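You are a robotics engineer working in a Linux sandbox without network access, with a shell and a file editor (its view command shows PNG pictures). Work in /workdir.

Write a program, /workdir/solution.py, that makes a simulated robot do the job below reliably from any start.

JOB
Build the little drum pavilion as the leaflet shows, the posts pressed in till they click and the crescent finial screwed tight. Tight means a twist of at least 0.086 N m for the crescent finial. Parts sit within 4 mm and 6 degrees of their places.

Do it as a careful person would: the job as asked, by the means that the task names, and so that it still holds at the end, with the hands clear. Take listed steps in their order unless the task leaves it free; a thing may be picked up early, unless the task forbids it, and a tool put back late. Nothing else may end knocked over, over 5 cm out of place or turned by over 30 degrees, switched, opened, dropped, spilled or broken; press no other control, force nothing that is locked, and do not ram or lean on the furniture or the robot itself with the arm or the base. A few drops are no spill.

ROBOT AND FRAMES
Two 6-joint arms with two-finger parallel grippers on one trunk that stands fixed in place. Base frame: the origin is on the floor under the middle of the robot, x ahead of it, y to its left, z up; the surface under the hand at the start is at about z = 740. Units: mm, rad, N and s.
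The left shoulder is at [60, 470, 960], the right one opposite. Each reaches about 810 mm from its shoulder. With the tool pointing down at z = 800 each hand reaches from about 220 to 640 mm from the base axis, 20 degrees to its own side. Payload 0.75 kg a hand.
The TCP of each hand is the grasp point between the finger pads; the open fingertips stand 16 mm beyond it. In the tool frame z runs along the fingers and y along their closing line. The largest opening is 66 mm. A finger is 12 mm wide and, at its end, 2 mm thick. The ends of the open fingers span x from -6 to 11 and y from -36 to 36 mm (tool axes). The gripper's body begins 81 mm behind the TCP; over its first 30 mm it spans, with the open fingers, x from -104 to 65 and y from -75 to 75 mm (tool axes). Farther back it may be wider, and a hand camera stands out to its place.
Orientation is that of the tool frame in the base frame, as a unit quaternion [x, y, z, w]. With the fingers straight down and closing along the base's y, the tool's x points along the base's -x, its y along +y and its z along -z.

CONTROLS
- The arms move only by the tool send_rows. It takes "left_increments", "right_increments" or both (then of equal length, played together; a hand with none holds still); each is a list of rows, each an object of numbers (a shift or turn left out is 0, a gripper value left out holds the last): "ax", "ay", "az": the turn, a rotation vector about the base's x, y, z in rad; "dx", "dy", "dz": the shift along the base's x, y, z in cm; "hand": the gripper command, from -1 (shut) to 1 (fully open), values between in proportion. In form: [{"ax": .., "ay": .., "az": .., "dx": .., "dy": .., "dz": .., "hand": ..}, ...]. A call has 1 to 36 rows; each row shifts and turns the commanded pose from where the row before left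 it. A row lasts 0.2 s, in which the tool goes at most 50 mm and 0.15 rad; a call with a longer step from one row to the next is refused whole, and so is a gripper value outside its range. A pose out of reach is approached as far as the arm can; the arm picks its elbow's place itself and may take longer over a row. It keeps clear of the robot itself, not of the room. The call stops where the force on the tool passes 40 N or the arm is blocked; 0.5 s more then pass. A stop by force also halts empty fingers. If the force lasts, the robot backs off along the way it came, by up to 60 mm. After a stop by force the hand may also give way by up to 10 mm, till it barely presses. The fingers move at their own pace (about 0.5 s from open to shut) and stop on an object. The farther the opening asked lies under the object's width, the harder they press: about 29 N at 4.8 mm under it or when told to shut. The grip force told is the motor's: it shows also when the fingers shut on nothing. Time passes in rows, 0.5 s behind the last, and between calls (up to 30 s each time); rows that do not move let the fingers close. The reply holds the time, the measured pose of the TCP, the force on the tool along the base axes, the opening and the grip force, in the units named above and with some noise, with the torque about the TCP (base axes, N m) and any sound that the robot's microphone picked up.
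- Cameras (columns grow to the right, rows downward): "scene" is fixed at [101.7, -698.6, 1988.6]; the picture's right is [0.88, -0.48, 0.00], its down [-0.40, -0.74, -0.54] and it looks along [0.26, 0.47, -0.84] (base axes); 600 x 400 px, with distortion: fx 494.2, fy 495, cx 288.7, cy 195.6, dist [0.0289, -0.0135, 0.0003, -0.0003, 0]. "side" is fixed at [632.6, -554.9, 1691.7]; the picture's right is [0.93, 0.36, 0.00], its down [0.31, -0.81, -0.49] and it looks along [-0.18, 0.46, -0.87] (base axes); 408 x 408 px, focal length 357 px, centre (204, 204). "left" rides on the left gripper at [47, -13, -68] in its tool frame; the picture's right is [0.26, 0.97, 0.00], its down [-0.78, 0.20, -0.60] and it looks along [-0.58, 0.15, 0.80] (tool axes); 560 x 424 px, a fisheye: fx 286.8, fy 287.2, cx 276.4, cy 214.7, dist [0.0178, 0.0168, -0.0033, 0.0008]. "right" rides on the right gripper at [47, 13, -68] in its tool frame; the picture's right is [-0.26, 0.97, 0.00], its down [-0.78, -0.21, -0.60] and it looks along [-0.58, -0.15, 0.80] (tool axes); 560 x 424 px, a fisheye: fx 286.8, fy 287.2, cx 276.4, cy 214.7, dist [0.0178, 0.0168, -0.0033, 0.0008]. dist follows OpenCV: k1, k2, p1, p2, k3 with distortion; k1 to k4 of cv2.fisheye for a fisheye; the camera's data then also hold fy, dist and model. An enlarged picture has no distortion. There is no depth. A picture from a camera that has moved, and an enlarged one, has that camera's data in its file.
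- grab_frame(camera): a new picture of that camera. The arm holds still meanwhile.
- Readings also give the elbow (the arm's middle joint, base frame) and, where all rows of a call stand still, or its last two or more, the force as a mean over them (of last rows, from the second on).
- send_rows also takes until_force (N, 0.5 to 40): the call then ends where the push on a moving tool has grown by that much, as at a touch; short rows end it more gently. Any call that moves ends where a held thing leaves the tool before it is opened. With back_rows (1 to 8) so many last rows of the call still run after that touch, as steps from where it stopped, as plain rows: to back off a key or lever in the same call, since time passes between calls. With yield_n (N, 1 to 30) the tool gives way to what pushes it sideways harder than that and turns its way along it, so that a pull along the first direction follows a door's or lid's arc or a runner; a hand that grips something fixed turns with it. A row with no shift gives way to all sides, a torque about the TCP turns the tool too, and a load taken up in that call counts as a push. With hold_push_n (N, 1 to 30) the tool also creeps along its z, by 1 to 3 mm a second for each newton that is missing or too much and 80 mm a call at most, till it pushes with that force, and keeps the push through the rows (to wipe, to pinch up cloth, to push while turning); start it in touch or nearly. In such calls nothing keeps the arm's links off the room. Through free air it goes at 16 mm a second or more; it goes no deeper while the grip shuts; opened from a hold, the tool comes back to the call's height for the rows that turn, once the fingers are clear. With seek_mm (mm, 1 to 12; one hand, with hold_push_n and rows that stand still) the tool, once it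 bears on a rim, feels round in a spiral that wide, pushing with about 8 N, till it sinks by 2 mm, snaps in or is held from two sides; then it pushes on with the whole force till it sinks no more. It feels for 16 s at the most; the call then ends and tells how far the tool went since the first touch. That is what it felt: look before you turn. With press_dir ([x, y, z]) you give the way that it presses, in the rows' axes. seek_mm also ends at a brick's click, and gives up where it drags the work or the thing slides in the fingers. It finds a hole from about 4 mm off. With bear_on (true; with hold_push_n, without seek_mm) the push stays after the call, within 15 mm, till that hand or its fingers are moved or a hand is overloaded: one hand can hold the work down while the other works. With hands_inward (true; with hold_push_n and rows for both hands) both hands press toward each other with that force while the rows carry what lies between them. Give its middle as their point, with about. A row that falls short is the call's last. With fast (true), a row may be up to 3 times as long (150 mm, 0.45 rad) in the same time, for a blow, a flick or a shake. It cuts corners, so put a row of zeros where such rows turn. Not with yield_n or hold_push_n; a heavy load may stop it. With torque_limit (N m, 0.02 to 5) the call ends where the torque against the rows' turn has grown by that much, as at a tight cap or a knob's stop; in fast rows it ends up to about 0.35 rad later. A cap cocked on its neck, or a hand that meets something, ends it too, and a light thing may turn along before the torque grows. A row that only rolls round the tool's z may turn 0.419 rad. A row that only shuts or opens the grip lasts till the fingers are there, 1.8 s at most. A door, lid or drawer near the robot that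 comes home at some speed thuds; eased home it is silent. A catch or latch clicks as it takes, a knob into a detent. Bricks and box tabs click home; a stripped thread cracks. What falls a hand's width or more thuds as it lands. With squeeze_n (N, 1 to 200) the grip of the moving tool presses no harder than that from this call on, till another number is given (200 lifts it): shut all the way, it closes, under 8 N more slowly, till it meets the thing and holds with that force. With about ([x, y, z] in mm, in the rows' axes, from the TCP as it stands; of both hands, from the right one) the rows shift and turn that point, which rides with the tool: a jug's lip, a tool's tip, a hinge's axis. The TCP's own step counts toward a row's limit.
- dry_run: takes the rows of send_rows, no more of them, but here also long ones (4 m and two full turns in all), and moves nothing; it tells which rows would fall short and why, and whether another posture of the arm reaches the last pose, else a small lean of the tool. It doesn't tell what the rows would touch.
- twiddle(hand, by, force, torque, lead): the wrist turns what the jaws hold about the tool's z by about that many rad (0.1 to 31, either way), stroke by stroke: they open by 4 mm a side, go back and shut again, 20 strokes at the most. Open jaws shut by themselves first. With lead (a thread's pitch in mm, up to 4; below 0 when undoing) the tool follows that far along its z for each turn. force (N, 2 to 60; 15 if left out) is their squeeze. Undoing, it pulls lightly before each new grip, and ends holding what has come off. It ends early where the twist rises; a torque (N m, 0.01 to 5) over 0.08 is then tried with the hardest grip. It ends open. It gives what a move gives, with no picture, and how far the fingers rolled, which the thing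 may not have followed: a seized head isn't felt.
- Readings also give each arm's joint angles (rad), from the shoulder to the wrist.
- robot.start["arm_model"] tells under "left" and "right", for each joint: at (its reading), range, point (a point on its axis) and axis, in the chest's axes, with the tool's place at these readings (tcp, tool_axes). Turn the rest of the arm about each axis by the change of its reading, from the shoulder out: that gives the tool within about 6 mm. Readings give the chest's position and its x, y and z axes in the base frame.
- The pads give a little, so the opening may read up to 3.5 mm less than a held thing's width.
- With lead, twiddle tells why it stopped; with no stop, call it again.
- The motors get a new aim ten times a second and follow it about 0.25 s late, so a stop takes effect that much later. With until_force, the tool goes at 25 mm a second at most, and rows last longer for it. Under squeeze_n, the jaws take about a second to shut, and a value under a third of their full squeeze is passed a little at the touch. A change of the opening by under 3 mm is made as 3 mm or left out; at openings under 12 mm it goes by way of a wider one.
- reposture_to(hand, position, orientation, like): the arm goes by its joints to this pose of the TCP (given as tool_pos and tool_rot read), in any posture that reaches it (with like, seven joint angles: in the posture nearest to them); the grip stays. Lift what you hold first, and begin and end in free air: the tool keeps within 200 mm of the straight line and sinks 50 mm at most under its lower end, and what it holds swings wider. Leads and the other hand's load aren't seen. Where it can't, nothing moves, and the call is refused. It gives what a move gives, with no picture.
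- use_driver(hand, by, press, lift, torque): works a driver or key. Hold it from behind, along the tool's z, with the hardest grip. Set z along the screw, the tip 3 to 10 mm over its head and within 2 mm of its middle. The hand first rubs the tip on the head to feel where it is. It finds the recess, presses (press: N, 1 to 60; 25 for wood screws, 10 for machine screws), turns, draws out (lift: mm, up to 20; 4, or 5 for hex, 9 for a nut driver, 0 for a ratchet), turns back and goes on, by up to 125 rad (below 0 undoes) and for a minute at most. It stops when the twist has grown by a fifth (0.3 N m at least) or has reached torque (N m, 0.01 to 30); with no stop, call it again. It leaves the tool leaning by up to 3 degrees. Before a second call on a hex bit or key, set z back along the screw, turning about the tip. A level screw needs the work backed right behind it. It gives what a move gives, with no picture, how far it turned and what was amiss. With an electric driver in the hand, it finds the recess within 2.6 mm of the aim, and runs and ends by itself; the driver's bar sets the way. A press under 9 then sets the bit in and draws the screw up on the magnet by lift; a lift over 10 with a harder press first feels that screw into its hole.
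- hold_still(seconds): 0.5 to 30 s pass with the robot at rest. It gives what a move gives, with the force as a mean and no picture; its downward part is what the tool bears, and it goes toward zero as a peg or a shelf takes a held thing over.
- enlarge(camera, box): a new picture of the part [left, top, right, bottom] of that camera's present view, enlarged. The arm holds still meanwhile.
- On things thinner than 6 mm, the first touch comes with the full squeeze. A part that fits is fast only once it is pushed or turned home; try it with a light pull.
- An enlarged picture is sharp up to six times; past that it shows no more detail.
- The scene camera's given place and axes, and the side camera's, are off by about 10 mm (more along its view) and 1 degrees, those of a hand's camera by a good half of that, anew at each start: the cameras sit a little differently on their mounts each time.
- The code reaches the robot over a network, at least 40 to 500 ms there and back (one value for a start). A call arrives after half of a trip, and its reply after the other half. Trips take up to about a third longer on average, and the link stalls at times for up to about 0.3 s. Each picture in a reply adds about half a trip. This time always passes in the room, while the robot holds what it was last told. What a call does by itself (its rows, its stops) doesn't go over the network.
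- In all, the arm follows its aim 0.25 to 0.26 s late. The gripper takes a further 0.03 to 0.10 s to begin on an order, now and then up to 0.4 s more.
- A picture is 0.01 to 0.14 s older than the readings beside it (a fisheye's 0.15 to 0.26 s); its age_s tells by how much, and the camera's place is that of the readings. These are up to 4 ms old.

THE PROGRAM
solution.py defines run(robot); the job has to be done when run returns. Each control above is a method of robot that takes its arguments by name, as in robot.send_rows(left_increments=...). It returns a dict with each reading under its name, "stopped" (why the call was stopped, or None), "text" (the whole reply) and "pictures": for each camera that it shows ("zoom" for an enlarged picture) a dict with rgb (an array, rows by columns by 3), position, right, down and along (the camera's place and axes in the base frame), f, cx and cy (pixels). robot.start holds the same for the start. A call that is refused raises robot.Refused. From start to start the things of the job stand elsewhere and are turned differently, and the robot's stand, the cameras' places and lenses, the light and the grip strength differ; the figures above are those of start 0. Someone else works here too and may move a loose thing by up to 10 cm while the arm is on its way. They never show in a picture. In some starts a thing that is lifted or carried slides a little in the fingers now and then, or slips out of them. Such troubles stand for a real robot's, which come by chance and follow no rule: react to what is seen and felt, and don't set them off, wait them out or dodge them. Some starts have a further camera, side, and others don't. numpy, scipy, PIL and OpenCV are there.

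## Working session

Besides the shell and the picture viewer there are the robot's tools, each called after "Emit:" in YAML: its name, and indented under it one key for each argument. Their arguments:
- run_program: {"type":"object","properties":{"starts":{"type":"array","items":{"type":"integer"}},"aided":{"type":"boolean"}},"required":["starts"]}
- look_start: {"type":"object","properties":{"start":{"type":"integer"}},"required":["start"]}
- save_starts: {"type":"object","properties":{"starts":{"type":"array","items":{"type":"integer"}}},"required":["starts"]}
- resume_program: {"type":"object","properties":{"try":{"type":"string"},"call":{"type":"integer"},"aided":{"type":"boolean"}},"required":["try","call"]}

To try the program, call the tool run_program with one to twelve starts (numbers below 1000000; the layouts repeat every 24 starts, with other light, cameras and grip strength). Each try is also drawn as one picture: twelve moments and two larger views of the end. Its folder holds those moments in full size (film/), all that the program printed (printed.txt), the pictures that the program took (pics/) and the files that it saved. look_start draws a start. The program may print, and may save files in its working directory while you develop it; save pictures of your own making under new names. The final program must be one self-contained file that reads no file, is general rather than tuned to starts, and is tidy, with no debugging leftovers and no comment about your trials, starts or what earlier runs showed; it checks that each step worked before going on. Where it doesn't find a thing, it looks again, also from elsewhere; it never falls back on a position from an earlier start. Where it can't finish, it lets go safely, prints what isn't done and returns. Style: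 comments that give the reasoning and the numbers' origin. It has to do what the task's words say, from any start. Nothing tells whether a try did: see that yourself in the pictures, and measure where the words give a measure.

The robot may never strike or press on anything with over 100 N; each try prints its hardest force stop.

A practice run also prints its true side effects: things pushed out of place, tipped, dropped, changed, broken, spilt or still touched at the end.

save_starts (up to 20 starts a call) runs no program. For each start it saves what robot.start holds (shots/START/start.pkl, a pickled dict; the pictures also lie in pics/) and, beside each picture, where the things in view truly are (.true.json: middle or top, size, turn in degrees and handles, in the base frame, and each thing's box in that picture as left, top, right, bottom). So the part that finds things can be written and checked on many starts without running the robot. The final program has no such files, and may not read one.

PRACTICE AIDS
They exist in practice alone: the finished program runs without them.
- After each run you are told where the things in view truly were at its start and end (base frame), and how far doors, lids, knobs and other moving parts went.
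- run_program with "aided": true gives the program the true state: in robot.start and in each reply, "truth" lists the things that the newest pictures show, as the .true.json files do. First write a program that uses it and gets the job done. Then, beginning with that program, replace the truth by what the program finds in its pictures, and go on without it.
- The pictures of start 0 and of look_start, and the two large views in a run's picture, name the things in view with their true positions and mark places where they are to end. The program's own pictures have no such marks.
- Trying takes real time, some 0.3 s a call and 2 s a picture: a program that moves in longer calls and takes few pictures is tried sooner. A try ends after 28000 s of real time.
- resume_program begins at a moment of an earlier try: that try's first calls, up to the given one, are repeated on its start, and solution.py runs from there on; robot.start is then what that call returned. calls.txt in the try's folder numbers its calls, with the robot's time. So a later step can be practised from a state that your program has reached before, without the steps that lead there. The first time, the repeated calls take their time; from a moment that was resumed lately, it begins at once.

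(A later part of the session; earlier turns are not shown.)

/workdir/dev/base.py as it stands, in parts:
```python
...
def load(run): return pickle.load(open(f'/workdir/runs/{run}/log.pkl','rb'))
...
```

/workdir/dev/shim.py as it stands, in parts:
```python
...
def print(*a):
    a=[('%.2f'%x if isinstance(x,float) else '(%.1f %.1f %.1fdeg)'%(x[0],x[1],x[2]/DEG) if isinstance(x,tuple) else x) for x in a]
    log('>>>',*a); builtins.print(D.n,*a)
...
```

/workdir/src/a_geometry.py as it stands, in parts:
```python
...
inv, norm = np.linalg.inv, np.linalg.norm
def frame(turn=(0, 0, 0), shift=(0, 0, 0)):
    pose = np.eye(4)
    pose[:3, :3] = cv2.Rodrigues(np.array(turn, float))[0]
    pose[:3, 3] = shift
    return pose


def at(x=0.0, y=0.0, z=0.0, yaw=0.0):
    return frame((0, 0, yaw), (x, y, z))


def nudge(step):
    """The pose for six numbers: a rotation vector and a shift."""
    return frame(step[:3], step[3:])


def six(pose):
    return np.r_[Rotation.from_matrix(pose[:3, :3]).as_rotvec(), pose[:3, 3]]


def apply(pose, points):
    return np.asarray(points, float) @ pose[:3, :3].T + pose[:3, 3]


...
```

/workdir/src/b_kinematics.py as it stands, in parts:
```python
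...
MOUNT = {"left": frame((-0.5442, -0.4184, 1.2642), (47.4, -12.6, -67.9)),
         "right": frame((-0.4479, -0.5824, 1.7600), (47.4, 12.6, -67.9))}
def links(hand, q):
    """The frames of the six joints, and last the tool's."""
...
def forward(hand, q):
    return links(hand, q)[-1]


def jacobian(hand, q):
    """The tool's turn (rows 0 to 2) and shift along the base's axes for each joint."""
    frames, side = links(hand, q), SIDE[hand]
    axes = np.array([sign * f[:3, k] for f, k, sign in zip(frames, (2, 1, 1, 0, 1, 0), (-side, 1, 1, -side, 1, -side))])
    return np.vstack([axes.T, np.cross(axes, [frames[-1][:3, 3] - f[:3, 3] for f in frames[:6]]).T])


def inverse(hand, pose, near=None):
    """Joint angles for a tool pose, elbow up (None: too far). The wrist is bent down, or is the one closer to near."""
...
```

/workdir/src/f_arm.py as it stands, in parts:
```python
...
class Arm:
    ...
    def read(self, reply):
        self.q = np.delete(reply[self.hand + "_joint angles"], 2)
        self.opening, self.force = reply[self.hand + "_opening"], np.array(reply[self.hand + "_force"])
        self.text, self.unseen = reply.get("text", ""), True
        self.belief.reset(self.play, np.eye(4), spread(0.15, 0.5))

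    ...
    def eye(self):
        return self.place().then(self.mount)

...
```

```bash
cd /workdir && cat src/k_job.py dev/shim.py dev/aid.py dev/t1.py dev/t2.py
```

```text
class Builder(Handler):
    def drag_base(self, poses):
        """Pinches the bridge between the slots and drags the base along the poses, as far as one grip reaches."""
        options = []
        for arm, heading, tilt in product(self.arms, BASE.headings, np.arange(-10, 41, 10) * DEG):
            grip = grip_pose(BASE, BASE.grips[0], heading, tilt)
            strains = np.array([max(arm.strain(pose @ grip), arm.strain(pose @ grip @ at(z=-STANDOFF))) for pose in poses])
            count = np.argmax(np.r_[strains, np.inf] > 3)
            if count:
                options.append((strains[:count].max() + 2 * tilt ** 2 - count, arm, grip, count))
        _, arm, grip, count = min(options, key=lambda option: option[0])
        base = self.base
        self.park(self.other(arm))
        self.go(arm, base.pose @ grip @ at(z=-STANDOFF), BASE.opening)
        for back in (16, 14, 0):
            if not self.match(arm, arm.snap(), base, ON_TABLE):
                raise Setback("the base isn't where it was")
            arm.follow(arm.line(base.pose @ grip @ at(z=-back), 6))
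            arm.learn_lag(0.6)
        arm.set_opening(0)
        path = []
        for a, b in zip([base.pose] + poses[1:count], poses[1:count]):
            path += arm.line(b @ grip, 20, a @ grip)
        arm.follow(path)
        arm.relax()
        end = arm.pose @ inv(grip)
        self.belief.reset(base.where, at(*end[:2, 3], BASE_TOP, yaw_of(end)), ON_TABLE)
        arm.set_opening(BASE.opening)
        arm.follow(arm.line(arm.pose_at(arm.aim) @ at(z=-STANDOFF), 7))
        self.match(arm, arm.snap(), base, ON_TABLE)

    def put(self, thing, local, supports=None):
        base = self.base
        arm = self.pick(thing, base.pose @ local)
        local = local @ self.best_twin(arm, base.pose @ local)

        def seat():
            return base.pose @ local

        points = apply(seat(), circle(12, thing.kind.depth + 2, sides=6) + [(0, 0, thing.kind.depth + 20)])
        for attempt in range(3):
            self.line_up(arm, supports or [base], seat, points)
            done = self.lower(arm, seat)
            self.watch(arm, supports or [base], points)
            print(thing.kind.name, 'lowered', done, self.miss(thing, seat()))
            if self.miss(thing, seat())[1] < thing.kind.depth - 2:
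                break
        if thing.kind is POST:
            q = arm.q
            for force in (6, 12, 18, 24, 30):
                push = jacobian(arm.hand, q)[5] * -force / STIFFNESS
                arm.follow([arm.joints_for(seat() @ inv(thing.where.value)) + push], rest=2)
                if 'click' in arm.text:
                    break
            self.watch(arm, supports or [base], points)
            print(thing.kind.name, 'pressed', force, self.miss(thing, seat()))
        self.let_go(arm, base)
        for eye in (arm, self.other(arm)):
            self.look_at(eye, thing, IN_HAND)
        print(thing.kind.name, 'left', self.miss(thing, seat()))


# ======================= development shim =======================
import sys, time, pickle, traceback, os, builtins
cv2.setNumThreads(1)
np.set_printoptions(suppress=True, linewidth=220, precision=1, floatmode='fixed')
class D: n=0; clock=0; truth=None; bench=None; out=None; rec=[]; last=None; pic=None; t0=0; draw=True
def log(*a): builtins.print(*[('%.2f'%x if isinstance(x,float) else np.array(x) if isinstance(x,tuple) else x) for x in a],file=D.out)
def print(*a):
    a=[('%.2f'%x if isinstance(x,float) else '(%.1f %.1f %.1fdeg)'%(x[0],x[1],x[2]/DEG) if isinstance(x,tuple) else x) for x in a]
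    log('>>>',*a); builtins.print(D.n,*a)
def sixd(T): x=six(T); x[:3]/=DEG; return x
def flush():
    if D.pic is not None and D.draw: cv2.imwrite('v%04d.jpg'%D.pic[0],D.pic[1][...,::-1],[1,88])
    D.pic=None
class Spy:
    def __init__(s,robot): s.r=robot; s.start=robot.start; s.Refused=robot.Refused; D.rec.append(('start',{},dict(robot.start))); D.truth=robot.start.get('truth')
    def __getattr__(s,name):
        def call(**k):
            try: r=getattr(s.r,name)(**k)
            except s.Refused as e: log('REFUSED',name,e); D.rec.append((name,k,str(e))); raise
            D.n+=1; D.clock=r.get('clock',D.clock)
            D.rec.append((name,k,dict(r,pictures={c:{a:b for a,b in p.items() if a!='rgb'} for c,p in (r.get('pictures') or {}).items()})))
            if r.get('pictures'):
                flush(); D.truth=r.get('truth'); D.pic=(D.n,np.array(list(r['pictures'].values())[0]['rgb']).copy())
            else:
                h=k.get('hand') or ('left' if 'left_increments' in k else 'right')
                f=sys._getframe(1); names=[]
                while f and len(names)<5: names.append(f.f_code.co_name); f=f.f_back
                log('#%d t%.0f'%(D.n,D.clock),h[0],'/'.join([n for n in names if n not in('send','follow')][:2]),len(k.get(h+'_increments',())),'p',np.array(r[h+'_tool_pos']),'F',np.array(r[h+'_force']),'M',r[h+'_moment'],'o',str(r[h+'_opening']),str(r[h+'_gripper_force']),r.get('stopped') or '',
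                    [l for l in r['text'].split('\n') if not l.startswith(('left_','right_','chest','clock','left joints allow','right joints allow'))] or '')
            return r
        return call
_learn=Belief.learn; _match=Bench.match; _fit=Fit.__init__; _lag=Arm.learn_lag
def fit(s,*a,**k): _fit(s,*a,**k); D.fits.append(s)
D.fits=[]; Fit.__init__=fit
def true_of(thing):
    c=[t for t in D.truth or () if t['name'].split()[-1]==thing.kind.name]
    if not c: return ''
    m=apply(thing.pose,thing.shape.middle); t=min(c,key=lambda t:norm(m-t['centre']))
    return 'true%s y%d T%d err%s'%(np.array(t['centre']).astype(int),t['yaw'],t['tilt'],m-t['centre'])
def match(s,arm,picture,thing,*a,**k):
    D.fits=[]; before=inv(arm.eye().pose)@thing.pose; ok=_match(s,arm,picture,thing,*a,**k)
    for f,c in zip(D.fits,((0,255,255) if ok else (255,0,0),(0,255,0) if ok else (255,0,255))):
        if D.pic and len(f.outline.points):
            for u in f.outline.pixels: cv2.circle(D.pic[1],tuple(int(v) for v in np.rint(u*16)),12,c,-1,cv2.LINE_AA,4)
    log('  v%d'%D.n,arm.hand[0],thing.kind.name,'ok' if ok else 'NO',' '.join('%.2f/%d/%.1f'%(f.support,f.count,getattr(f,'surprise',0)) for f in D.fits),'d',sixd(inv(before)@inv(arm.eye().pose)@thing.pose),true_of(thing))
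    return ok
Bench.match=match
def lag(s,*a):
    log('    err',(s.q-s.aim)*1e3,'tip',(forward(s.hand,s.q)-forward(s.hand,s.aim))[:3,3],'lag',(s.q-s.command)*1e3,''.join('-+'[k] for k in s.sense),'q',np.array2string(s.q,precision=2)); _lag(s,*a)
Arm.learn_lag=lag
_run=globals().get('run')
def run(robot):
    D.out=open('out.txt','w',buffering=1); D.t0=time.time()
    try: (globals().get('trial') or _run)(Spy(robot))
    except Exception: print(traceback.format_exc()[-900:])
    finally:
        flush(); pickle.dump(D.rec,open('rec.pkl','wb')); log('real',D.t0,time.time()-D.t0,'cpu',time.process_time())
KINDS={k.name:k for k in(BASE,CRADLE,DRUM,PLAQUE,BEATER,POST,BEAM,ROOF,DOME,FINIAL)}
def from_truth(b,truth):
    for t in truth:
        k=KINDS[t['name'].split()[-1]]; T=at(*t['centre'],t['yaw']*DEG)@at(*-k.shape.middle)
        if k is PLAQUE:
            R=at(*t['centre'][:2],TRAY_TOP,t['yaw']*DEG)@at(-60,100); b.add(RACKS,R,spread(.1,1))
            for kk,p in RACKED: b.add(kk,R@p,spread((1.5,1.5,1),(2,2,.3)))
        elif k is BASE: b.base=b.add(k,T,spread((.05,.05,.4),(.4,.4,.05)))
        elif k not in(CRADLE,BEATER,POST): b.add(k,T,spread((1,1,1),(1,1,.5)))
    print([t.kind.name for t in b.things])
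def trial(robot):
    b=Builder(robot); b.wake()
    T={(t['name'],tuple(t['centre'])):t for t in robot.start['truth']+robot.grab_frame(camera='scene')['truth']}
    from_truth(b,T.values())
    of=lambda k:[t for t in b.things if t.kind is k]
    for arm in b.arms:
        b.match(arm,arm.snap(),b.base,ON_TABLE); b.look_at(arm,b.base,ON_TABLE)
        for t in (of(DRUM)+of(CRADLE)[:1] if arm.hand=='left' else of(ROOF)): b.look_at(arm,t,ON_TABLE)
    R=of(RACKS)[0].pose; goal=at(R[0,3]-110,b.base.pose[1,3]+10,BASE_TOP,-np.pi/2)
    for i in range(3):
        S=b.base.pose; d=wrap(yaw_of(goal)-yaw_of(S))
        if abs(d)<8*DEG and norm((S-goal)[:3,3])<20: break
        poses=[S@at(yaw=a) for a in np.linspace(0,d,int(abs(d)/.17)+2)]; poses+=[between(poses[-1],goal,s) for s in(.25,.5,.75,1)]
        b.drag_base(poses); print('base',sixd(b.base.pose))
    for t,x in zip(of(CRADLE),(23,-23)): b.put(t,at(x,0,-10))
    b.put(of(DRUM)[0],at(0,0,72.6))
    b.put(of(PLAQUE)[0],at(0,-59,-10))
    for t,x in zip(of(BEATER),(98,-98)): b.put(t,at(x,-60,-10))
    for t,(x,y) in zip(of(POST),((75,36),(75,-36),(-75,36),(-75,-36))): b.put(t,at(x,y,-13))
    for t,y in zip(of(BEAM),(36,-36)): b.put(t,at(0,y,112),[b.base]+of(POST))
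    arm=b.pick(of(ROOF)[0],b.base.pose@at(0,0,120)); o=b.other(arm)
    b.go(arm,pointing(np.pi/2,30*DEG,(*b.base.pose[:2,3]-(60,60),1090)))
    b.go(o,pointing(-np.pi/2,70*DEG,(b.base.pose[0,3]-60,b.base.pose[1,3]+200,900)))
    o.snap(); o.snap(apply(of(ROOF)[0].pose,ROOF.shape.corners))
def trial(robot):
    b=Builder(robot); R=[]
    for arm in b.arms: arm.reposture(inverse(arm.hand,b.parking(arm)))
    arm=b.arms[0]; D.draw=False
    def rec(tag,pic=True):
        qr=arm.q.copy()
        if pic: arm.snap()
        R.append((tag,arm.command.copy(),qr,arm.q.copy()))
    for r,z,t in((380,900,0),(500,920,15),(600,900,20),(680,900,35),(560,1010,20)):
        q=inverse('left',pointing(-.75,t*DEG,SHOULDER['left']*(1,1,0)+(r*np.cos(.95),-r*np.sin(.95),z)))
        arm.send(b.paced(arm,[arm.command,q]))
        for s in(np.ones(6),-np.ones(6),np.array([1,1,-1,1,-1,1]),-np.array([1,1,-1,1,-1,1])):
            arm.send([q-s*k for k in(.025,.05,.05,.05,.03,.02,.012,.006,0,0)]); rec('r%d %s'%(r,''.join('-+'[int(k>0)] for k in s)))
        if r==600:
            s=np.array([1,1,-1,1,-1,1])
            for i in range(4): arm.send([q-s*k*np.array([.4,1,.6,.4,.4,.4]) for k in(.06,.06,.06,.03,.02,.012,.006,0,0)]); rec('rep')
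            arm.send([q]*10); rec('wait')
            for k in(1,2,3,5): arm.send([q+s*k/1000]*2); rec('fwd%d'%k)
            for k in(2,-2,-6,-10,-16,-22,-28,-32,-36,-40,-44): arm.send([q+s*k/1000]*2); rec('back%d'%k)
    for tag,c,qr,q in R: log('R',tag.ljust(12),' '.join('%5.1f'%x for x in (q-c)*1e3),'|',' '.join('%4.1f'%x for x in (qr-q)*1e3),'|',' '.join('%5.1f'%x for x in (q*1e3)%100))
```

```bash
cd /workdir && ls runs && for r in runs/010_*; do echo $r; done; grep "^R" runs/010_start8/out.txt; python3 summ.py | head -70
```

```text
002_start1
003_start2
004_start2
004_start9
005_start8
006_start2
006_start8
007_start2
008_start2
009_start8
010_start1
010_start2
010_start8
010_start9
runs/010_start1
runs/010_start2
runs/010_start8
runs/010_start9
R r380 ++++++    2.5   0.3   9.1  -6.7 -10.8   4.9 | -3.5  0.4 -4.9 -0.3  3.3 -2.9 |  52.5  94.6  82.9  93.3  62.7   4.9
R r380 ------    1.5  28.6  14.7   5.5   2.1   1.7 | -2.5  0.1 -3.6 -0.5  4.4 -0.7 |  51.5  22.9  88.6   5.5  75.6   1.7
R r380 ++-+-+    1.2   2.5  16.9  -6.6   0.5  -1.6 | -2.2  0.3 -3.8 -0.4  5.0 -1.4 |  51.2  96.7  90.8  93.4  74.0  98.4
R r380 --+-+-    5.1  27.5   3.5   4.6  -8.2   5.8 | -2.1  0.3 -4.4  0.4  4.7 -1.8 |  55.1  21.7  77.4   4.6  65.3   5.8
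R r500 ++++++   -1.3   4.3   6.9  -1.6  -3.7   0.4 | -1.6  0.6 -4.6  1.2  4.4 -2.5 |  71.6  88.4  43.6  28.8  62.6  55.5
R r500 ------    5.6  32.2  17.7   2.1   0.7   4.9 | -1.5  0.6 -4.4 -0.5  5.0 -2.0 |  78.5  16.4  54.4  32.5  67.0  60.0
R r500 ++-+-+    0.8   6.1  16.7  -2.9   2.4   2.9 | -1.6  0.7 -3.4  0.5  5.3 -1.0 |  73.6  90.3  53.4  27.5  68.7  58.0
R r500 --+-+-    0.6  32.6   8.7   8.5 -10.9  -6.5 | -1.5  0.2 -4.4  0.1  4.6 -0.6 |  73.5  16.8  45.4  38.9  55.4  48.6
R r600 ++++++   -2.9   3.1  10.2  -1.2  -7.2  -7.6 | -2.6  1.0 -6.0 -0.1  5.5 -1.5 |  72.6   8.0  85.0   9.1  15.5  51.5
R r600 ------    1.8  35.6  19.3   2.6  -1.6   0.4 | -1.2  3.6 -5.2  1.1  6.9 -1.5 |  77.2  40.4  94.2  12.9  21.1  59.5
R r600 ++-+-+   -1.2   4.6  20.4   0.1  -1.1  -2.8 | -2.3  0.5 -6.3  0.6  6.3 -1.3 |  74.3   9.5  95.3  10.4  21.7  56.3
R r600 --+-+-    3.8  40.2   2.0   4.5  -4.3   2.2 | -2.3  1.9 -6.9 -0.8  6.5 -1.3 |  79.3  45.1  76.9  14.8  18.5  61.3
R rep           -0.8   3.8  21.2  -3.7  -3.0   1.8 | -0.7  1.4 -5.1  0.4  5.2 -0.9 |  74.7   8.6  96.1   6.6  19.8  60.9
R rep           -2.1   3.0  24.0  -0.4  -6.5  -3.2 | -1.3  2.1 -5.9  1.1  6.8 -0.9 |  73.3   7.9  98.9   9.9  16.2  55.9
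R rep           -0.2   5.4  20.9  -9.4  -2.8   5.4 | -1.2 -0.2 -2.7  1.1  5.1 -2.5 |  75.2  10.2  95.7   0.9  19.9  64.5
R rep           -1.0   1.9  28.0  -3.4  -5.9  -2.5 | -0.5  2.2 -6.8  0.1  6.2 -1.6 |  74.5   6.8   2.8   6.9  16.8  56.6
R wait          -0.6   2.8  26.0  -3.3  -6.5  -2.4 | -0.8  1.3 -6.8 -0.0  4.7 -1.7 |  74.8   7.7   0.8   7.0  16.3  56.7
R fwd1          -0.8   5.3  20.9  -5.1  -5.0  -1.7 | -1.7  0.8 -5.8  0.8  4.2 -1.4 |  75.7  11.2  94.8   6.2  16.8  58.4
R fwd2          -0.8   9.8  15.1  -5.6  -3.6  -1.6 | -0.6  0.3 -5.9  0.3  5.8 -1.5 |  76.6  16.7  87.9   6.7  17.2  59.5
R fwd3          -2.0   9.9  12.8   6.0  -1.5  -3.5 | -0.4  1.2 -5.7  0.7  6.7 -0.6 |  76.4  17.8  84.7  19.3  18.3  58.6
R fwd5          -2.2  12.3  10.6   3.5   1.2  -4.7 | -1.2  0.8 -5.4  1.2  6.0 -1.4 |  78.2  22.2  80.4  18.8  19.0  59.4
R back2          0.7  15.7   7.2   6.7  -2.3  -1.9 | -1.2  1.4 -5.0  1.0  6.5 -2.2 |  78.2  22.6  80.0  19.0  18.5  59.2
R back-2         2.1  20.4   3.6  10.7  -4.1  -0.6 | -1.6  0.8 -5.4  1.0  5.3 -1.5 |  75.6  23.2  80.4  19.0  20.7  56.5
R back-6         3.6  23.6   0.9   5.3   0.5   2.7 | -1.1  1.5 -4.7 -0.6  5.8 -0.8 |  73.1  22.5  81.7   9.6  29.2  55.8
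R back-10        2.6  27.3   5.6   6.6  -3.0   1.0 | -1.1  1.8 -4.5  0.1  5.2 -2.1 |  68.1  22.2  90.5   6.9  29.8  50.1
R back-16        4.4  33.2   4.7   2.6  -4.8   4.5 | -0.9  0.9 -4.5  0.1  4.1 -1.6 |  63.9  22.1  95.5  96.9  33.9  47.6
R back-22        3.5  39.2   2.6   7.9  -1.5   2.1 | -2.0  0.9 -5.4  0.8  3.8 -2.2 |  57.0  22.1  99.4  96.2  43.2  39.2
R back-28        3.9  41.6   1.0   1.3  -1.4   3.2 | -2.3  0.6 -5.8  1.4  4.7 -2.3 |  51.3  18.4   3.8  83.6  49.3  34.3
R back-32        3.0  38.8   3.5   5.4  -5.6   2.8 | -0.5  2.3 -7.3  1.3  4.9 -0.9 |  46.5  11.7  10.3  83.7  49.1  29.9
R back-36        1.9  40.3   3.8   5.9  -7.7   3.3 | -0.4  2.9 -7.6  0.8  6.9 -1.4 |  41.4   9.1  14.6  80.2  51.1  26.4
R back-40        1.9  39.8   3.8   6.1  -6.6   3.5 | -2.3  0.3 -4.6 -0.4  4.8 -0.6 |  37.3   4.7  18.6  76.4  56.2  22.6
R back-44        3.1  37.4   6.5   7.0  -5.1   4.2 | -0.5  3.8 -10.3  0.7  6.3 -1.3 |  34.5  98.2  25.3  73.3  61.7  19.3
R r680 ++++++    1.8  11.2   0.5  -1.7  -0.4  -1.5 | -0.9  2.3 -7.3  0.8  5.2 -1.1 |  91.9   1.7  10.3  16.2  51.8  17.1
R r680 ------    5.1  47.8   9.5   7.1   5.7   1.2 | -2.2  2.6 -7.4  0.1  6.1 -1.8 |  95.2  38.4  19.4  24.9  57.9  19.8
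R r680 ++-+-+   -1.4  11.7  11.2   1.6   2.5  -4.2 | -0.7 -0.3 -4.0  0.6  5.3 -2.4 |  88.7   2.3  21.0  19.4  54.7  14.4
R r680 --+-+-    2.3  42.4   7.1   9.9  -5.6  -3.7 | -1.4  2.0 -6.9  1.3  5.4 -2.8 |  92.4  33.0  16.9  27.7  46.6  14.8
R r560 ++++++   -1.1   5.7   5.8  -1.4  -3.7  -3.2 | -2.4  2.4 -9.6 -0.7  6.5 -2.2 |  76.4  93.6  86.6  16.7  29.5  38.2
R r560 ------    1.4  35.2  17.6   8.5  -3.8  -1.9 | -1.9  1.9 -7.4  0.4  6.7 -2.5 |  78.9  23.1  98.4  26.6  29.3  39.5
R r560 ++-+-+   -0.2  12.5   6.1  -3.2  12.5   1.2 | -1.3  2.6 -6.9  1.0  5.3 -1.6 |  77.3   0.4  86.9  15.0  45.7  42.6
R r560 --+-+-    3.8  38.9   0.5   4.6  -3.0   1.2 | -0.3  2.2 -8.3  0.2  5.8  0.4 |  81.3  26.8  81.3  22.8  30.2  42.6
0 side base (420,-99,753 y165) dL 673 dR 516 plq (414,120,768 y-80) drum (419,442,767 y17 T103) 
      roof (567,-380,794 y-90) dome (429,-242,758 y-168 T19) fin (452,-392,765 y115) beams (352,-380,754 y-90) (404,-380,754 y-90)
1 side base (527,86,753 y8) dL 604 dR 726 plq (469,339,768 y-90) drum (428,468,774 y-106) 
      roof (619,-303,794 y-89) dome (554,-81,761 y-95) fin (528,-201,765 y166) beams (428,-195,754 y-91) (480,-196,754 y-91)
2 side base (443,46,753 y-11) dL 571 dR 642 plq (359,243,768 y-94) drum (371,362,774 y-94) 
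      roof (562,-260,794 y-94) dome (455,-202,761 y-94) fin (448,-302,765 y86) beams (353,-217,754 y-107) (399,-249,754 y-94)
3 side base (409,27,753 y94) dL 563 dR 607 plq (407,234,768 y-87) drum (373,405,774 y148) 
      roof (565,-276,794 y-90) dome (455,-226,761 y-90) fin (452,-313,765 y-142) beams (337,-198,754 y-110) (402,-276,754 y-90)
4 side base (444,25,753 y24) dL 587 dR 626 plq (357,231,768 y-87) drum (401,391,775 y96 T23) 
      roof (509,-360,794 y86) dome (410,-185,761 y-129) fin (411,-344,765 y-140) beams (297,-328,754 y-94) (352,-277,754 y-93)
5 side base (392,-109,753 y71) dL 667 dR 490 plq (376,144,768 y-88) drum (376,264,774 y-88) 
      roof (567,-380,794 y-90) dome (457,-330,761 y-90) fin (445,-412,765 y-89) beams (331,-393,754 y-64) (404,-380,754 y-90)
6 side base (484,83,753 y16) dL 574 dR 696 plq (416,321,768 y-82) drum (404,441,774 y-82) 
      roof (561,-193,794 y-92) dome (462,-85,761 y-69) fin (456,-226,765 y-4) beams (359,-184,754 y81) (398,-188,754 y-92)
7 side base (539,-31,753 y19) dL 693 dR 649 plq (432,191,768 y-90) drum (453,368,775 y-155 T1) 
      roof (617,-330,794 y-90) dome (430,-196,759 y110 T26) fin (508,-316,765 y-173) beams (402,-330,754 y-90) (454,-330,754 y-90)
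8 side base (390,-5,753 y-18) dL 578 dR 570 plq (351,239,768 y-89) drum (316,403,774 y23) 
      roof (518,-273,794 y-89) dome (418,-236,761 y6) fin (404,-297,765 y45) beams (303,-277,754 y-89) (355,-276,754 y-89)
9 side base (488,-42,753 y-91) dL 667 dR 605 plq (420,189,768 y-87) drum (419,309,774 y-87) 
      roof (567,-331,794 y-88) dome (449,-220,761 y-47) fin (458,-348,765 y-13) beams (355,-251,754 y94) (404,-335,754 y-88)
10 side base (471,-38,753 y155) dL 653 dR 596 plq (369,195,768 y-94) drum (367,369,774 y12) 
      roof (555,-335,794 y-93) dome (367,-192,759 y11 T24) fin (436,-307,765 y-164) beams (340,-325,754 y-93) (392,-327,754 y-93)
11 side base (445,-46,753 y146) dL 643 dR 572 plq (345,185,768 y-89) drum (330,368,774 y-140) 
      roof (504,-335,794 y-88) dome (393,-289,761 y-88) fin (393,-330,765 y1) beams (286,-317,754 y100) (342,-341,754 y-88)
12 side base (495,55,753 y-146) dL 601 dR 681 plq (360,275,768 y-88) drum (345,440,774 y19) 
      roof (555,-221,794 y-90) dome (453,-182,761 y17) fin (463,-261,765 y144) beams (340,-223,754 y-90) (392,-223,754 y-90)
13 side base (438,12,753 y142) dL 593 dR 612 plq (370,228,768 y-87) drum (313,380,774 y51) 
      roof (512,-271,794 y-91) dome (403,-220,761 y-91) fin (396,-280,765 y-129) beams (297,-268,754 y-91) (349,-269,754 y-91)
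14 side base (445,-69,753 y-156) dL 662 dR 555 plq (392,197,768 y-94) drum (340,143,774 y89) 
      roof (554,-329,794 y-90) dome (444,-278,761 y-90) fin (431,-362,765 y-56) beams (321,-425,754 y-95) (391,-328,754 y-90)
15 side base (447,15,753 y-90) dL 597 dR 620 plq (390,232,768 y-87) drum (329,368,774 y111) 
      roof (558,-282,794 y-89) dome (447,-235,761 y-89) fin (455,-290,765 y-65) beams (343,-287,754 y-89) (395,-286,754 y-89)
16 side base (442,62,753 y-102) dL 558 dR 654 plq (335,326,768 y-100) drum (304,422,774 y-98) 
      roof (560,-314,792 y84 T4) dome (403,-114,761 y-80) fin (407,-280,765 y90) beams (302,-230,754 y-90) (354,-230,754 y-90)
17 side base (418,-82,753 y-98) dL 657 dR 527 plq (403,137,768 y-89) drum (405,258,774 y-89) 
      roof (563,-391,794 y-95) dome (419,-243,758 y161 T23) fin (459,-355,765 y-124) beams (348,-339,754 y91) (394,-401,754 y-103)
18 side base (491,0,753 y-103) dL 637 dR 637 plq (455,226,768 y-88) drum (456,346,774 y-88) 
      roof (632,-292,794 y78) dome (497,-201,761 y-22) fin (501,-292,765 y-90) beams (390,-287,754 y-92) (442,-289,754 y-92)
19 side base (496,74,753 y156) dL 588 dR 697 plq (466,281,768 y-85) drum (436,460,774 y-22) 
      roof (606,-208,794 y-95) dome (506,-128,761 y17) fin (492,-248,765 y85) beams (392,-188,754 y-95) (444,-193,754 y-95)
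```

View /workdir/start0/pics/000_side.png

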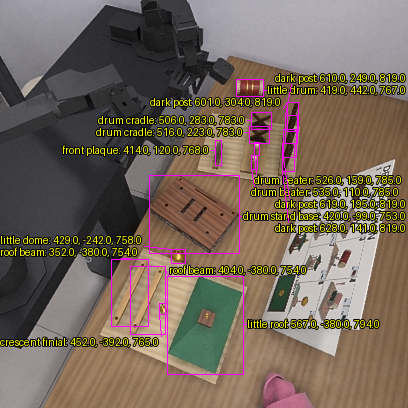

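```bash
cd /workdir && export OMP_NUM_THREADS=1 OPENBLAS_NUM_THREADS=1 && cat > dev/a12.py <<'E'
import sys,pickle,glob
exec(''.join(open(f).read() for f in sorted(glob.glob('src/[a-f]_*.py'))))
np.set_printoptions(suppress=True, linewidth=220, precision=1, floatmode='fixed')
for run in sorted(glob.glob('runs/010_*')):
    rec=pickle.load(open(run+'/rec.pkl','rb')); tags=[l[2:14] for l in open(run+'/out.txt') if l.startswith('R')]
    cmd=None; out=[]; M=[]
    for name,k,r in rec:
        if name=='reposture_to' and k['hand']=='left':
            cmd=np.eye(4); cmd[:3,:3]=Rotation.from_quat(k['orientation']).as_matrix(); cmd[:3,3]=k['position']
        if name=='send_rows':
            for row in k['left_increments']:
                cmd[:3,:3]=frame([row['ax'],row['ay'],row['az']])[:3,:3]@cmd[:3,:3]; cmd[:3,3]+=10*np.array([row['dx'],row['dy'],row['dz']])
            T=np.eye(4); T[:3,:3]=Rotation.from_quat(r['left_tool_rot']).as_matrix(); T[:3,3]=r['left_tool_pos']; q=np.delete(r['left_joint angles'],2)
        if name=='grab_frame':
            d=r['pictures']['left']; C=np.eye(4); C[:3,:3]=Rotation.from_matrix(np.array([d['right'],d['down'],d['along']]).T).as_matrix(); C[:3,3]=d['position']
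            out.append((cmd.copy(),T,q,C)); M.append(six(inv(MOUNT['left'])@inv(T)@C))
    M=np.array(M)*([1e3]*3+[1]*3); print(run,'mount',M.mean(0),'sd',np.round(M.std(0),2).tolist())
    F=np.array([six(inv(forward('left',q))@T) for c,T,q,C in out])*([1e3]*3+[1]*3); print(' fk',np.round(F.mean(0),2).tolist(),np.round(F.std(0),2).tolist())
    m=MOUNT['left']@nudge(M.mean(0)/([1e3]*3+[1]*3))
    for t,(c,T,q,C) in zip(tags,out):
        if t.startswith(('rep','wait','fwd','r600 ++-')):
            W=C@inv(m); H=at(yaw=-.95)[:3,:3]
            print('  ',t,'rot',six(W@inv(c))[:3]@H*1e3,'pos',(W-c)[:3,3]@H,'lag',(inverse('left',W)-inverse('left',c))*1e3)
print(rec[5][2]['text']); print(d)
E
python3 dev/a12.py
```

```text
runs/010_start1 mount [ 1.1 -0.5 -1.6 -0.1 -0.3  0.8] sd [0.93, 0.93, 1.22, 0.25, 0.28, 0.17]
 fk [-0.17, -0.92, -0.41, -0.07, 0.07, 0.03] [1.05, 1.14, 1.24, 0.29, 0.35, 0.37]
   r600 ++-+-+  rot [ 1.4 25.0 -0.4] pos [-5.5  0.5 -9.9] lag [-0.4  4.5 20.3 -0.5  0.2 -0.7]
   rep          rot [ 3.5 25.6  1.6] pos [-5.1  2.7 -9.0] lag [-3.6  5.5 15.2 -2.2  4.8 -2.1]
   rep          rot [ 4.8 26.0 -1.1] pos [-4.6  2.2 -9.3] lag [-2.7  8.2 11.3 -2.8  6.3 -3.9]
   rep          rot [ 3.3 27.1 -1.0] pos [-4.7  2.5 -9.8] lag [-3.6  9.0 11.3 -0.9  6.5 -5.3]
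   rep          rot [ 5.8 25.7  1.0] pos [-5.4  1.8 -9.9] lag [-1.1  5.2 18.8 -5.6  1.9  0.9]
   wait         rot [ 5.6 24.2  0.8] pos [-4.9  1.7 -9.7] lag [-1.1  6.1 16.9 -5.4  1.4  0.8]
   fwd1         rot [ 6.7 25.0  1.4] pos [-4.8  2.4 -9.5] lag [-2.0  6.7 14.9 -6.3  3.6  0.5]
   fwd2         rot [ 1.0 20.0  2.1] pos [-4.0  1.7 -9.0] lag [-2.6  6.2 14.9 -0.4 -1.2 -0.4]
   fwd3         rot [ 2.3 22.2  1.9] pos [-4.5  2.5 -9.8] lag [-3.6  6.2 17.2 -1.3 -1.2 -1.4]
   fwd5         rot [ 3.6 22.2  1.4] pos [-4.3  1.9 -9.4] lag [-2.1  6.8 14.8 -3.0  0.6 -0.1]
runs/010_start2 mount [ 1.1 -1.2 -0.1  0.8 -0.8  0.4] sd [1.51, 0.94, 0.81, 0.33, 0.18, 0.24]
 fk [-0.21, -0.82, -0.65, 0.01, -0.05, 0.07] [1.05, 1.3, 0.97, 0.3, 0.33, 0.38]
   r600 ++-+-+  rot [ 2.6 24.4 -2.5] pos [-4.2  1.3 -8.7] lag [-1.9  7.8 10.2 -0.3  6.1 -5.1]
   rep          rot [ 6.1 22.1  3.0] pos [-4.3  1.3 -8.6] lag [ 0.1  6.2 13.5 -7.1  2.8  4.6]
   rep          rot [ 4.5 21.3 -1.4] pos [-3.8  1.1 -8.9] lag [-0.7  7.9 11.7 -3.5  1.8 -1.5]
   rep          rot [ 3.2 23.4  3.7] pos [-3.1  1.4 -9.6] lag [-1.1 12.8  4.3 -3.6  6.6  3.0]
   rep          rot [ 5.2 27.3  4.5] pos [-4.9  1.6 -9.2] lag [-0.7  8.2 10.6 -6.0  9.0  4.6]
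   wait         rot [ 5.1 26.1  4.2] pos [-4.5  1.5 -9.1] lag [-0.6  8.8  9.6 -5.9  8.2  4.5]
   fwd1         rot [ 5.0 23.6  4.8] pos [-3.9  2.2 -8.8] lag [-1.8  9.1  8.5 -5.7  6.4  3.8]
   fwd2         rot [ 5.6 24.0  4.9] pos [-4.1  1.9 -8.7] lag [-0.9  8.7  8.9 -6.7  7.0  5.1]
   fwd3         rot [ 6.7 24.5  4.8] pos [-3.9  2.4 -9.2] lag [-1.5 10.4  7.4 -7.5  7.3  4.5]
   fwd5         rot [ 7.8 21.8  4.5] pos [-3.6  1.6 -8.7] lag [ 0.4  9.3  8.1 -9.6  5.2  6.9]
runs/010_start8 mount [ 0.2 -1.3  0.4 -0.3 -1.3 -0.0] sd [0.76, 0.83, 0.87, 0.19, 0.18, 0.17]
 fk [-0.3, -0.99, -0.65, -0.17, -0.01, -0.03] [1.08, 1.18, 1.15, 0.32, 0.38, 0.3]
   r600 ++-+-+  rot [ 1.8 24.3 -0.2] pos [-4.8  1.6 -9.0] lag [-2.4  5.7 15.0 -0.1  3.4 -3.1]
   rep          rot [ 3.9 21.9  2.7] pos [-4.6  2.0 -8.6] lag [-2.0  4.9 15.8 -3.9  1.5  1.5]
   rep          rot [ 2.2 20.9 -0.3] pos [-4.6  2.2 -9.0] lag [-3.4  4.1 18.6 -0.7 -2.1 -3.5]
   rep          rot [ 8.3 22.9  4.3] pos [-4.6  2.6 -9.3] lag [-1.4  6.5 15.4 -9.6  1.6  5.1]
   rep          rot [ 5.0 24.2 -1.4] pos [-5.6  2.1 -9.7] lag [-2.2  3.0 22.5 -3.6 -1.5 -2.8]
   wait         rot [ 4.8 22.6 -1.6] pos [-5.1  1.8 -9.5] lag [-1.9  3.9 20.5 -3.5 -2.0 -2.7]
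   fwd1         rot [ 6.3 21.4 -1.1] pos [-4.2  2.2 -9.3] lag [-2.0  6.4 15.5 -5.3 -0.5 -2.0]
   fwd2         rot [ 6.9 21.4 -1.0] pos [-3.3  2.3 -9.9] lag [-2.0 10.9  9.6 -5.8  0.9 -1.9]
   fwd3         rot [-3.7 21.8  1.2] pos [-3.2  1.1 -9.5] lag [-3.3 11.0  7.4  5.7  3.0 -3.8]
   fwd5         rot [-0.8 24.6 -0.1] pos [ -3.3   1.7 -10.3] lag [-3.5 13.4  5.1  3.3  5.7 -5.0]
runs/010_start9 mount [ 0.4 -0.0  0.5  0.5 -0.8  0.1] sd [1.0, 1.03, 0.8, 0.18, 0.3, 0.18]
 fk [0.11, -0.66, -0.93, -0.04, 0.03, 0.07] [1.15, 1.61, 0.83, 0.28, 0.31, 0.32]
   r600 ++-+-+  rot [ 3.6 25.0  0.4] pos [-4.4  2.9 -9.6] lag [-4.0  8.3 12.2 -1.8  4.3 -3.9]
   rep          rot [ 3.7 24.9  0.6] pos [-4.9  2.6 -9.6] lag [-3.5  6.4 15.9 -2.3  2.4 -2.7]
   rep          rot [ 5.0 23.5  2.0] pos [-5.6  1.8 -9.9] lag [-1.2  3.2 23.1 -5.4 -2.5  2.3]
   rep          rot [ 1.6 20.2 -3.0] pos [-3.2  2.0 -9.3] lag [-3.6  9.6  9.8  1.3  0.3 -7.2]
   rep          rot [ 3.3 25.4  4.4] pos [-3.8  1.7 -9.3] lag [-1.5 11.5  5.3 -3.6  8.9  3.1]
   wait         rot [ 3.1 24.7  4.2] pos [-3.5  1.5 -9.3] lag [-1.2 12.2  4.4 -3.5  8.5  3.1]
   fwd1         rot [ 4.4 25.6  4.0] pos [-3.7  2.1 -9.3] lag [-2.0 11.9  4.5 -4.4  9.6  2.3]
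   fwd2         rot [ 5.3 27.1  4.3] pos [ -3.8   2.4 -10.0] lag [-2.1 13.0  4.7 -5.4  9.8  2.6]
   fwd3         rot [ 0.7 20.7  4.7] pos [ -2.6   2.1 -10.3] lag [-3.2 13.8  5.5 -0.6  1.6  1.5]
   fwd5         rot [ 1.9 22.9  4.5] pos [ -3.7   1.5 -10.0] lag [-1.6 10.3 10.2 -2.4  2.7  3.4]
taken
{'position': array([ 329.0,   48.6, 1037.8]), 'right': array([ 0.5,  0.9, -0.1]), 'down': array([ 0.5, -0.2,  0.8]), 'along': array([ 0.7, -0.4, -0.6]), 'f': 286.8, 'cx': 276.4, 'cy': 214.7, 'fy': 287.2, 'dist': array([ 0.0,  0.0, -0.0,  0.0]), 'model': 'fisheye', 'age_s': 0.187}
```

```bash
cd /workdir && export OMP_NUM_THREADS=1 OPENBLAS_NUM_THREADS=1 && cat > dev/a13.py <<'E'
import sys,pickle,glob
exec(''.join(open(f).read() for f in sorted(glob.glob('src/[a-f]_*.py'))))
np.set_printoptions(suppress=True, linewidth=220, precision=1, floatmode='fixed')
AA=[];BB=[]
for run in sorted(glob.glob('runs/010_*')):
    rec=pickle.load(open(run+'/rec.pkl','rb')); tags=[l[2:14] for l in open(run+'/out.txt') if l.startswith('R')]
    cmd=None; out=[]; A=[];B=[]
    for name,k,r in rec:
        if name=='reposture_to' and k['hand']=='left':
            cmd=np.eye(4); cmd[:3,:3]=Rotation.from_quat(k['orientation']).as_matrix(); cmd[:3,3]=k['position']
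        if name=='send_rows':
            for row in k['left_increments']:
                cmd[:3,:3]=frame([row['ax'],row['ay'],row['az']])[:3,:3]@cmd[:3,:3]; cmd[:3,3]+=10*np.array([row['dx'],row['dy'],row['dz']])
            T=np.eye(4); T[:3,:3]=Rotation.from_quat(r['left_tool_rot']).as_matrix(); T[:3,3]=r['left_tool_pos']
        if name=='grab_frame': out.append((cmd.copy(),T))
    for t,(c,T) in zip(tags,out):
        if t[0]=='r' and t[1].isdigit():
            s=np.array([1 if x=='+' else -1 for x in t.split()[1]]); q=inverse('left',T); L=links('left',q)
            hd=L[0][:3,0]; com=apply(T,(0,0,-120)); r=(com-L[1][:3,3])@hd/1000; e=(com-L[2][:3,3])@hd/1000; w=(com-L[4][:3,3])@hd/1000
            W=np.diag([200]*3+[1]*3)@jacobian('left',q); I=np.eye(6)
            cols=[I[1]*r,I[2]*e,I[4]*w]+[-I[j]*s[j] for j in range(6)]+[-I[1]*s[1]*r,I[1],I[2],I[4]]
            A.append(W@np.array(cols).T/1000); B.append(W@(q-inverse('left',c)))
    A=np.array(A);B=np.array(B); AA.append(A);BB.append(B)
    x=np.linalg.lstsq(A.reshape(-1,13)[:,:10],B.ravel(),rcond=None)[0]; print(run,x,np.round((B-A[...,:10]@x).std(0),2).tolist())
A=np.vstack(AA);B=np.vstack(BB)
for n in(10,13):
    x=np.linalg.lstsq(A.reshape(-1,13)[:,:n],B.ravel(),rcond=None)[0]; print(x,np.round(np.sqrt(((B-A[...,:n]@x)**2).mean(0)),2).tolist())
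E
python3 dev/a13.py
```

```text
runs/010_start1 [41.6 24.4 65.9  1.5  0.9  5.8  3.6  4.3  1.3 25.1] [0.6, 0.64, 0.37, 0.58, 0.94, 0.75]
runs/010_start2 [40.8 24.7 -2.2  1.5  1.0  5.2  2.5  2.4  2.3 27.6] [0.46, 0.37, 0.46, 0.53, 0.53, 0.46]
runs/010_start8 [41.8 23.7 18.9  1.8  1.9  6.1  4.3  3.2  0.8 25.1] [0.49, 0.47, 0.46, 0.57, 0.72, 0.57]
runs/010_start9 [42.0 20.7 77.4  1.9  5.3  4.8  2.7  2.9  0.6 16.3] [0.61, 0.54, 0.43, 0.62, 0.55, 0.94]
[41.5 23.4 39.3  1.6  2.2  5.5  3.3  3.2  1.3 23.6] [0.6, 0.57, 0.48, 0.63, 0.79, 0.86]
[50.4 -1.3 42.9  1.6  2.1  5.5  3.3  3.2  1.3 23.7 -4.5  7.2  0.4] [0.6, 0.57, 0.48, 0.62, 0.77, 0.84]
```

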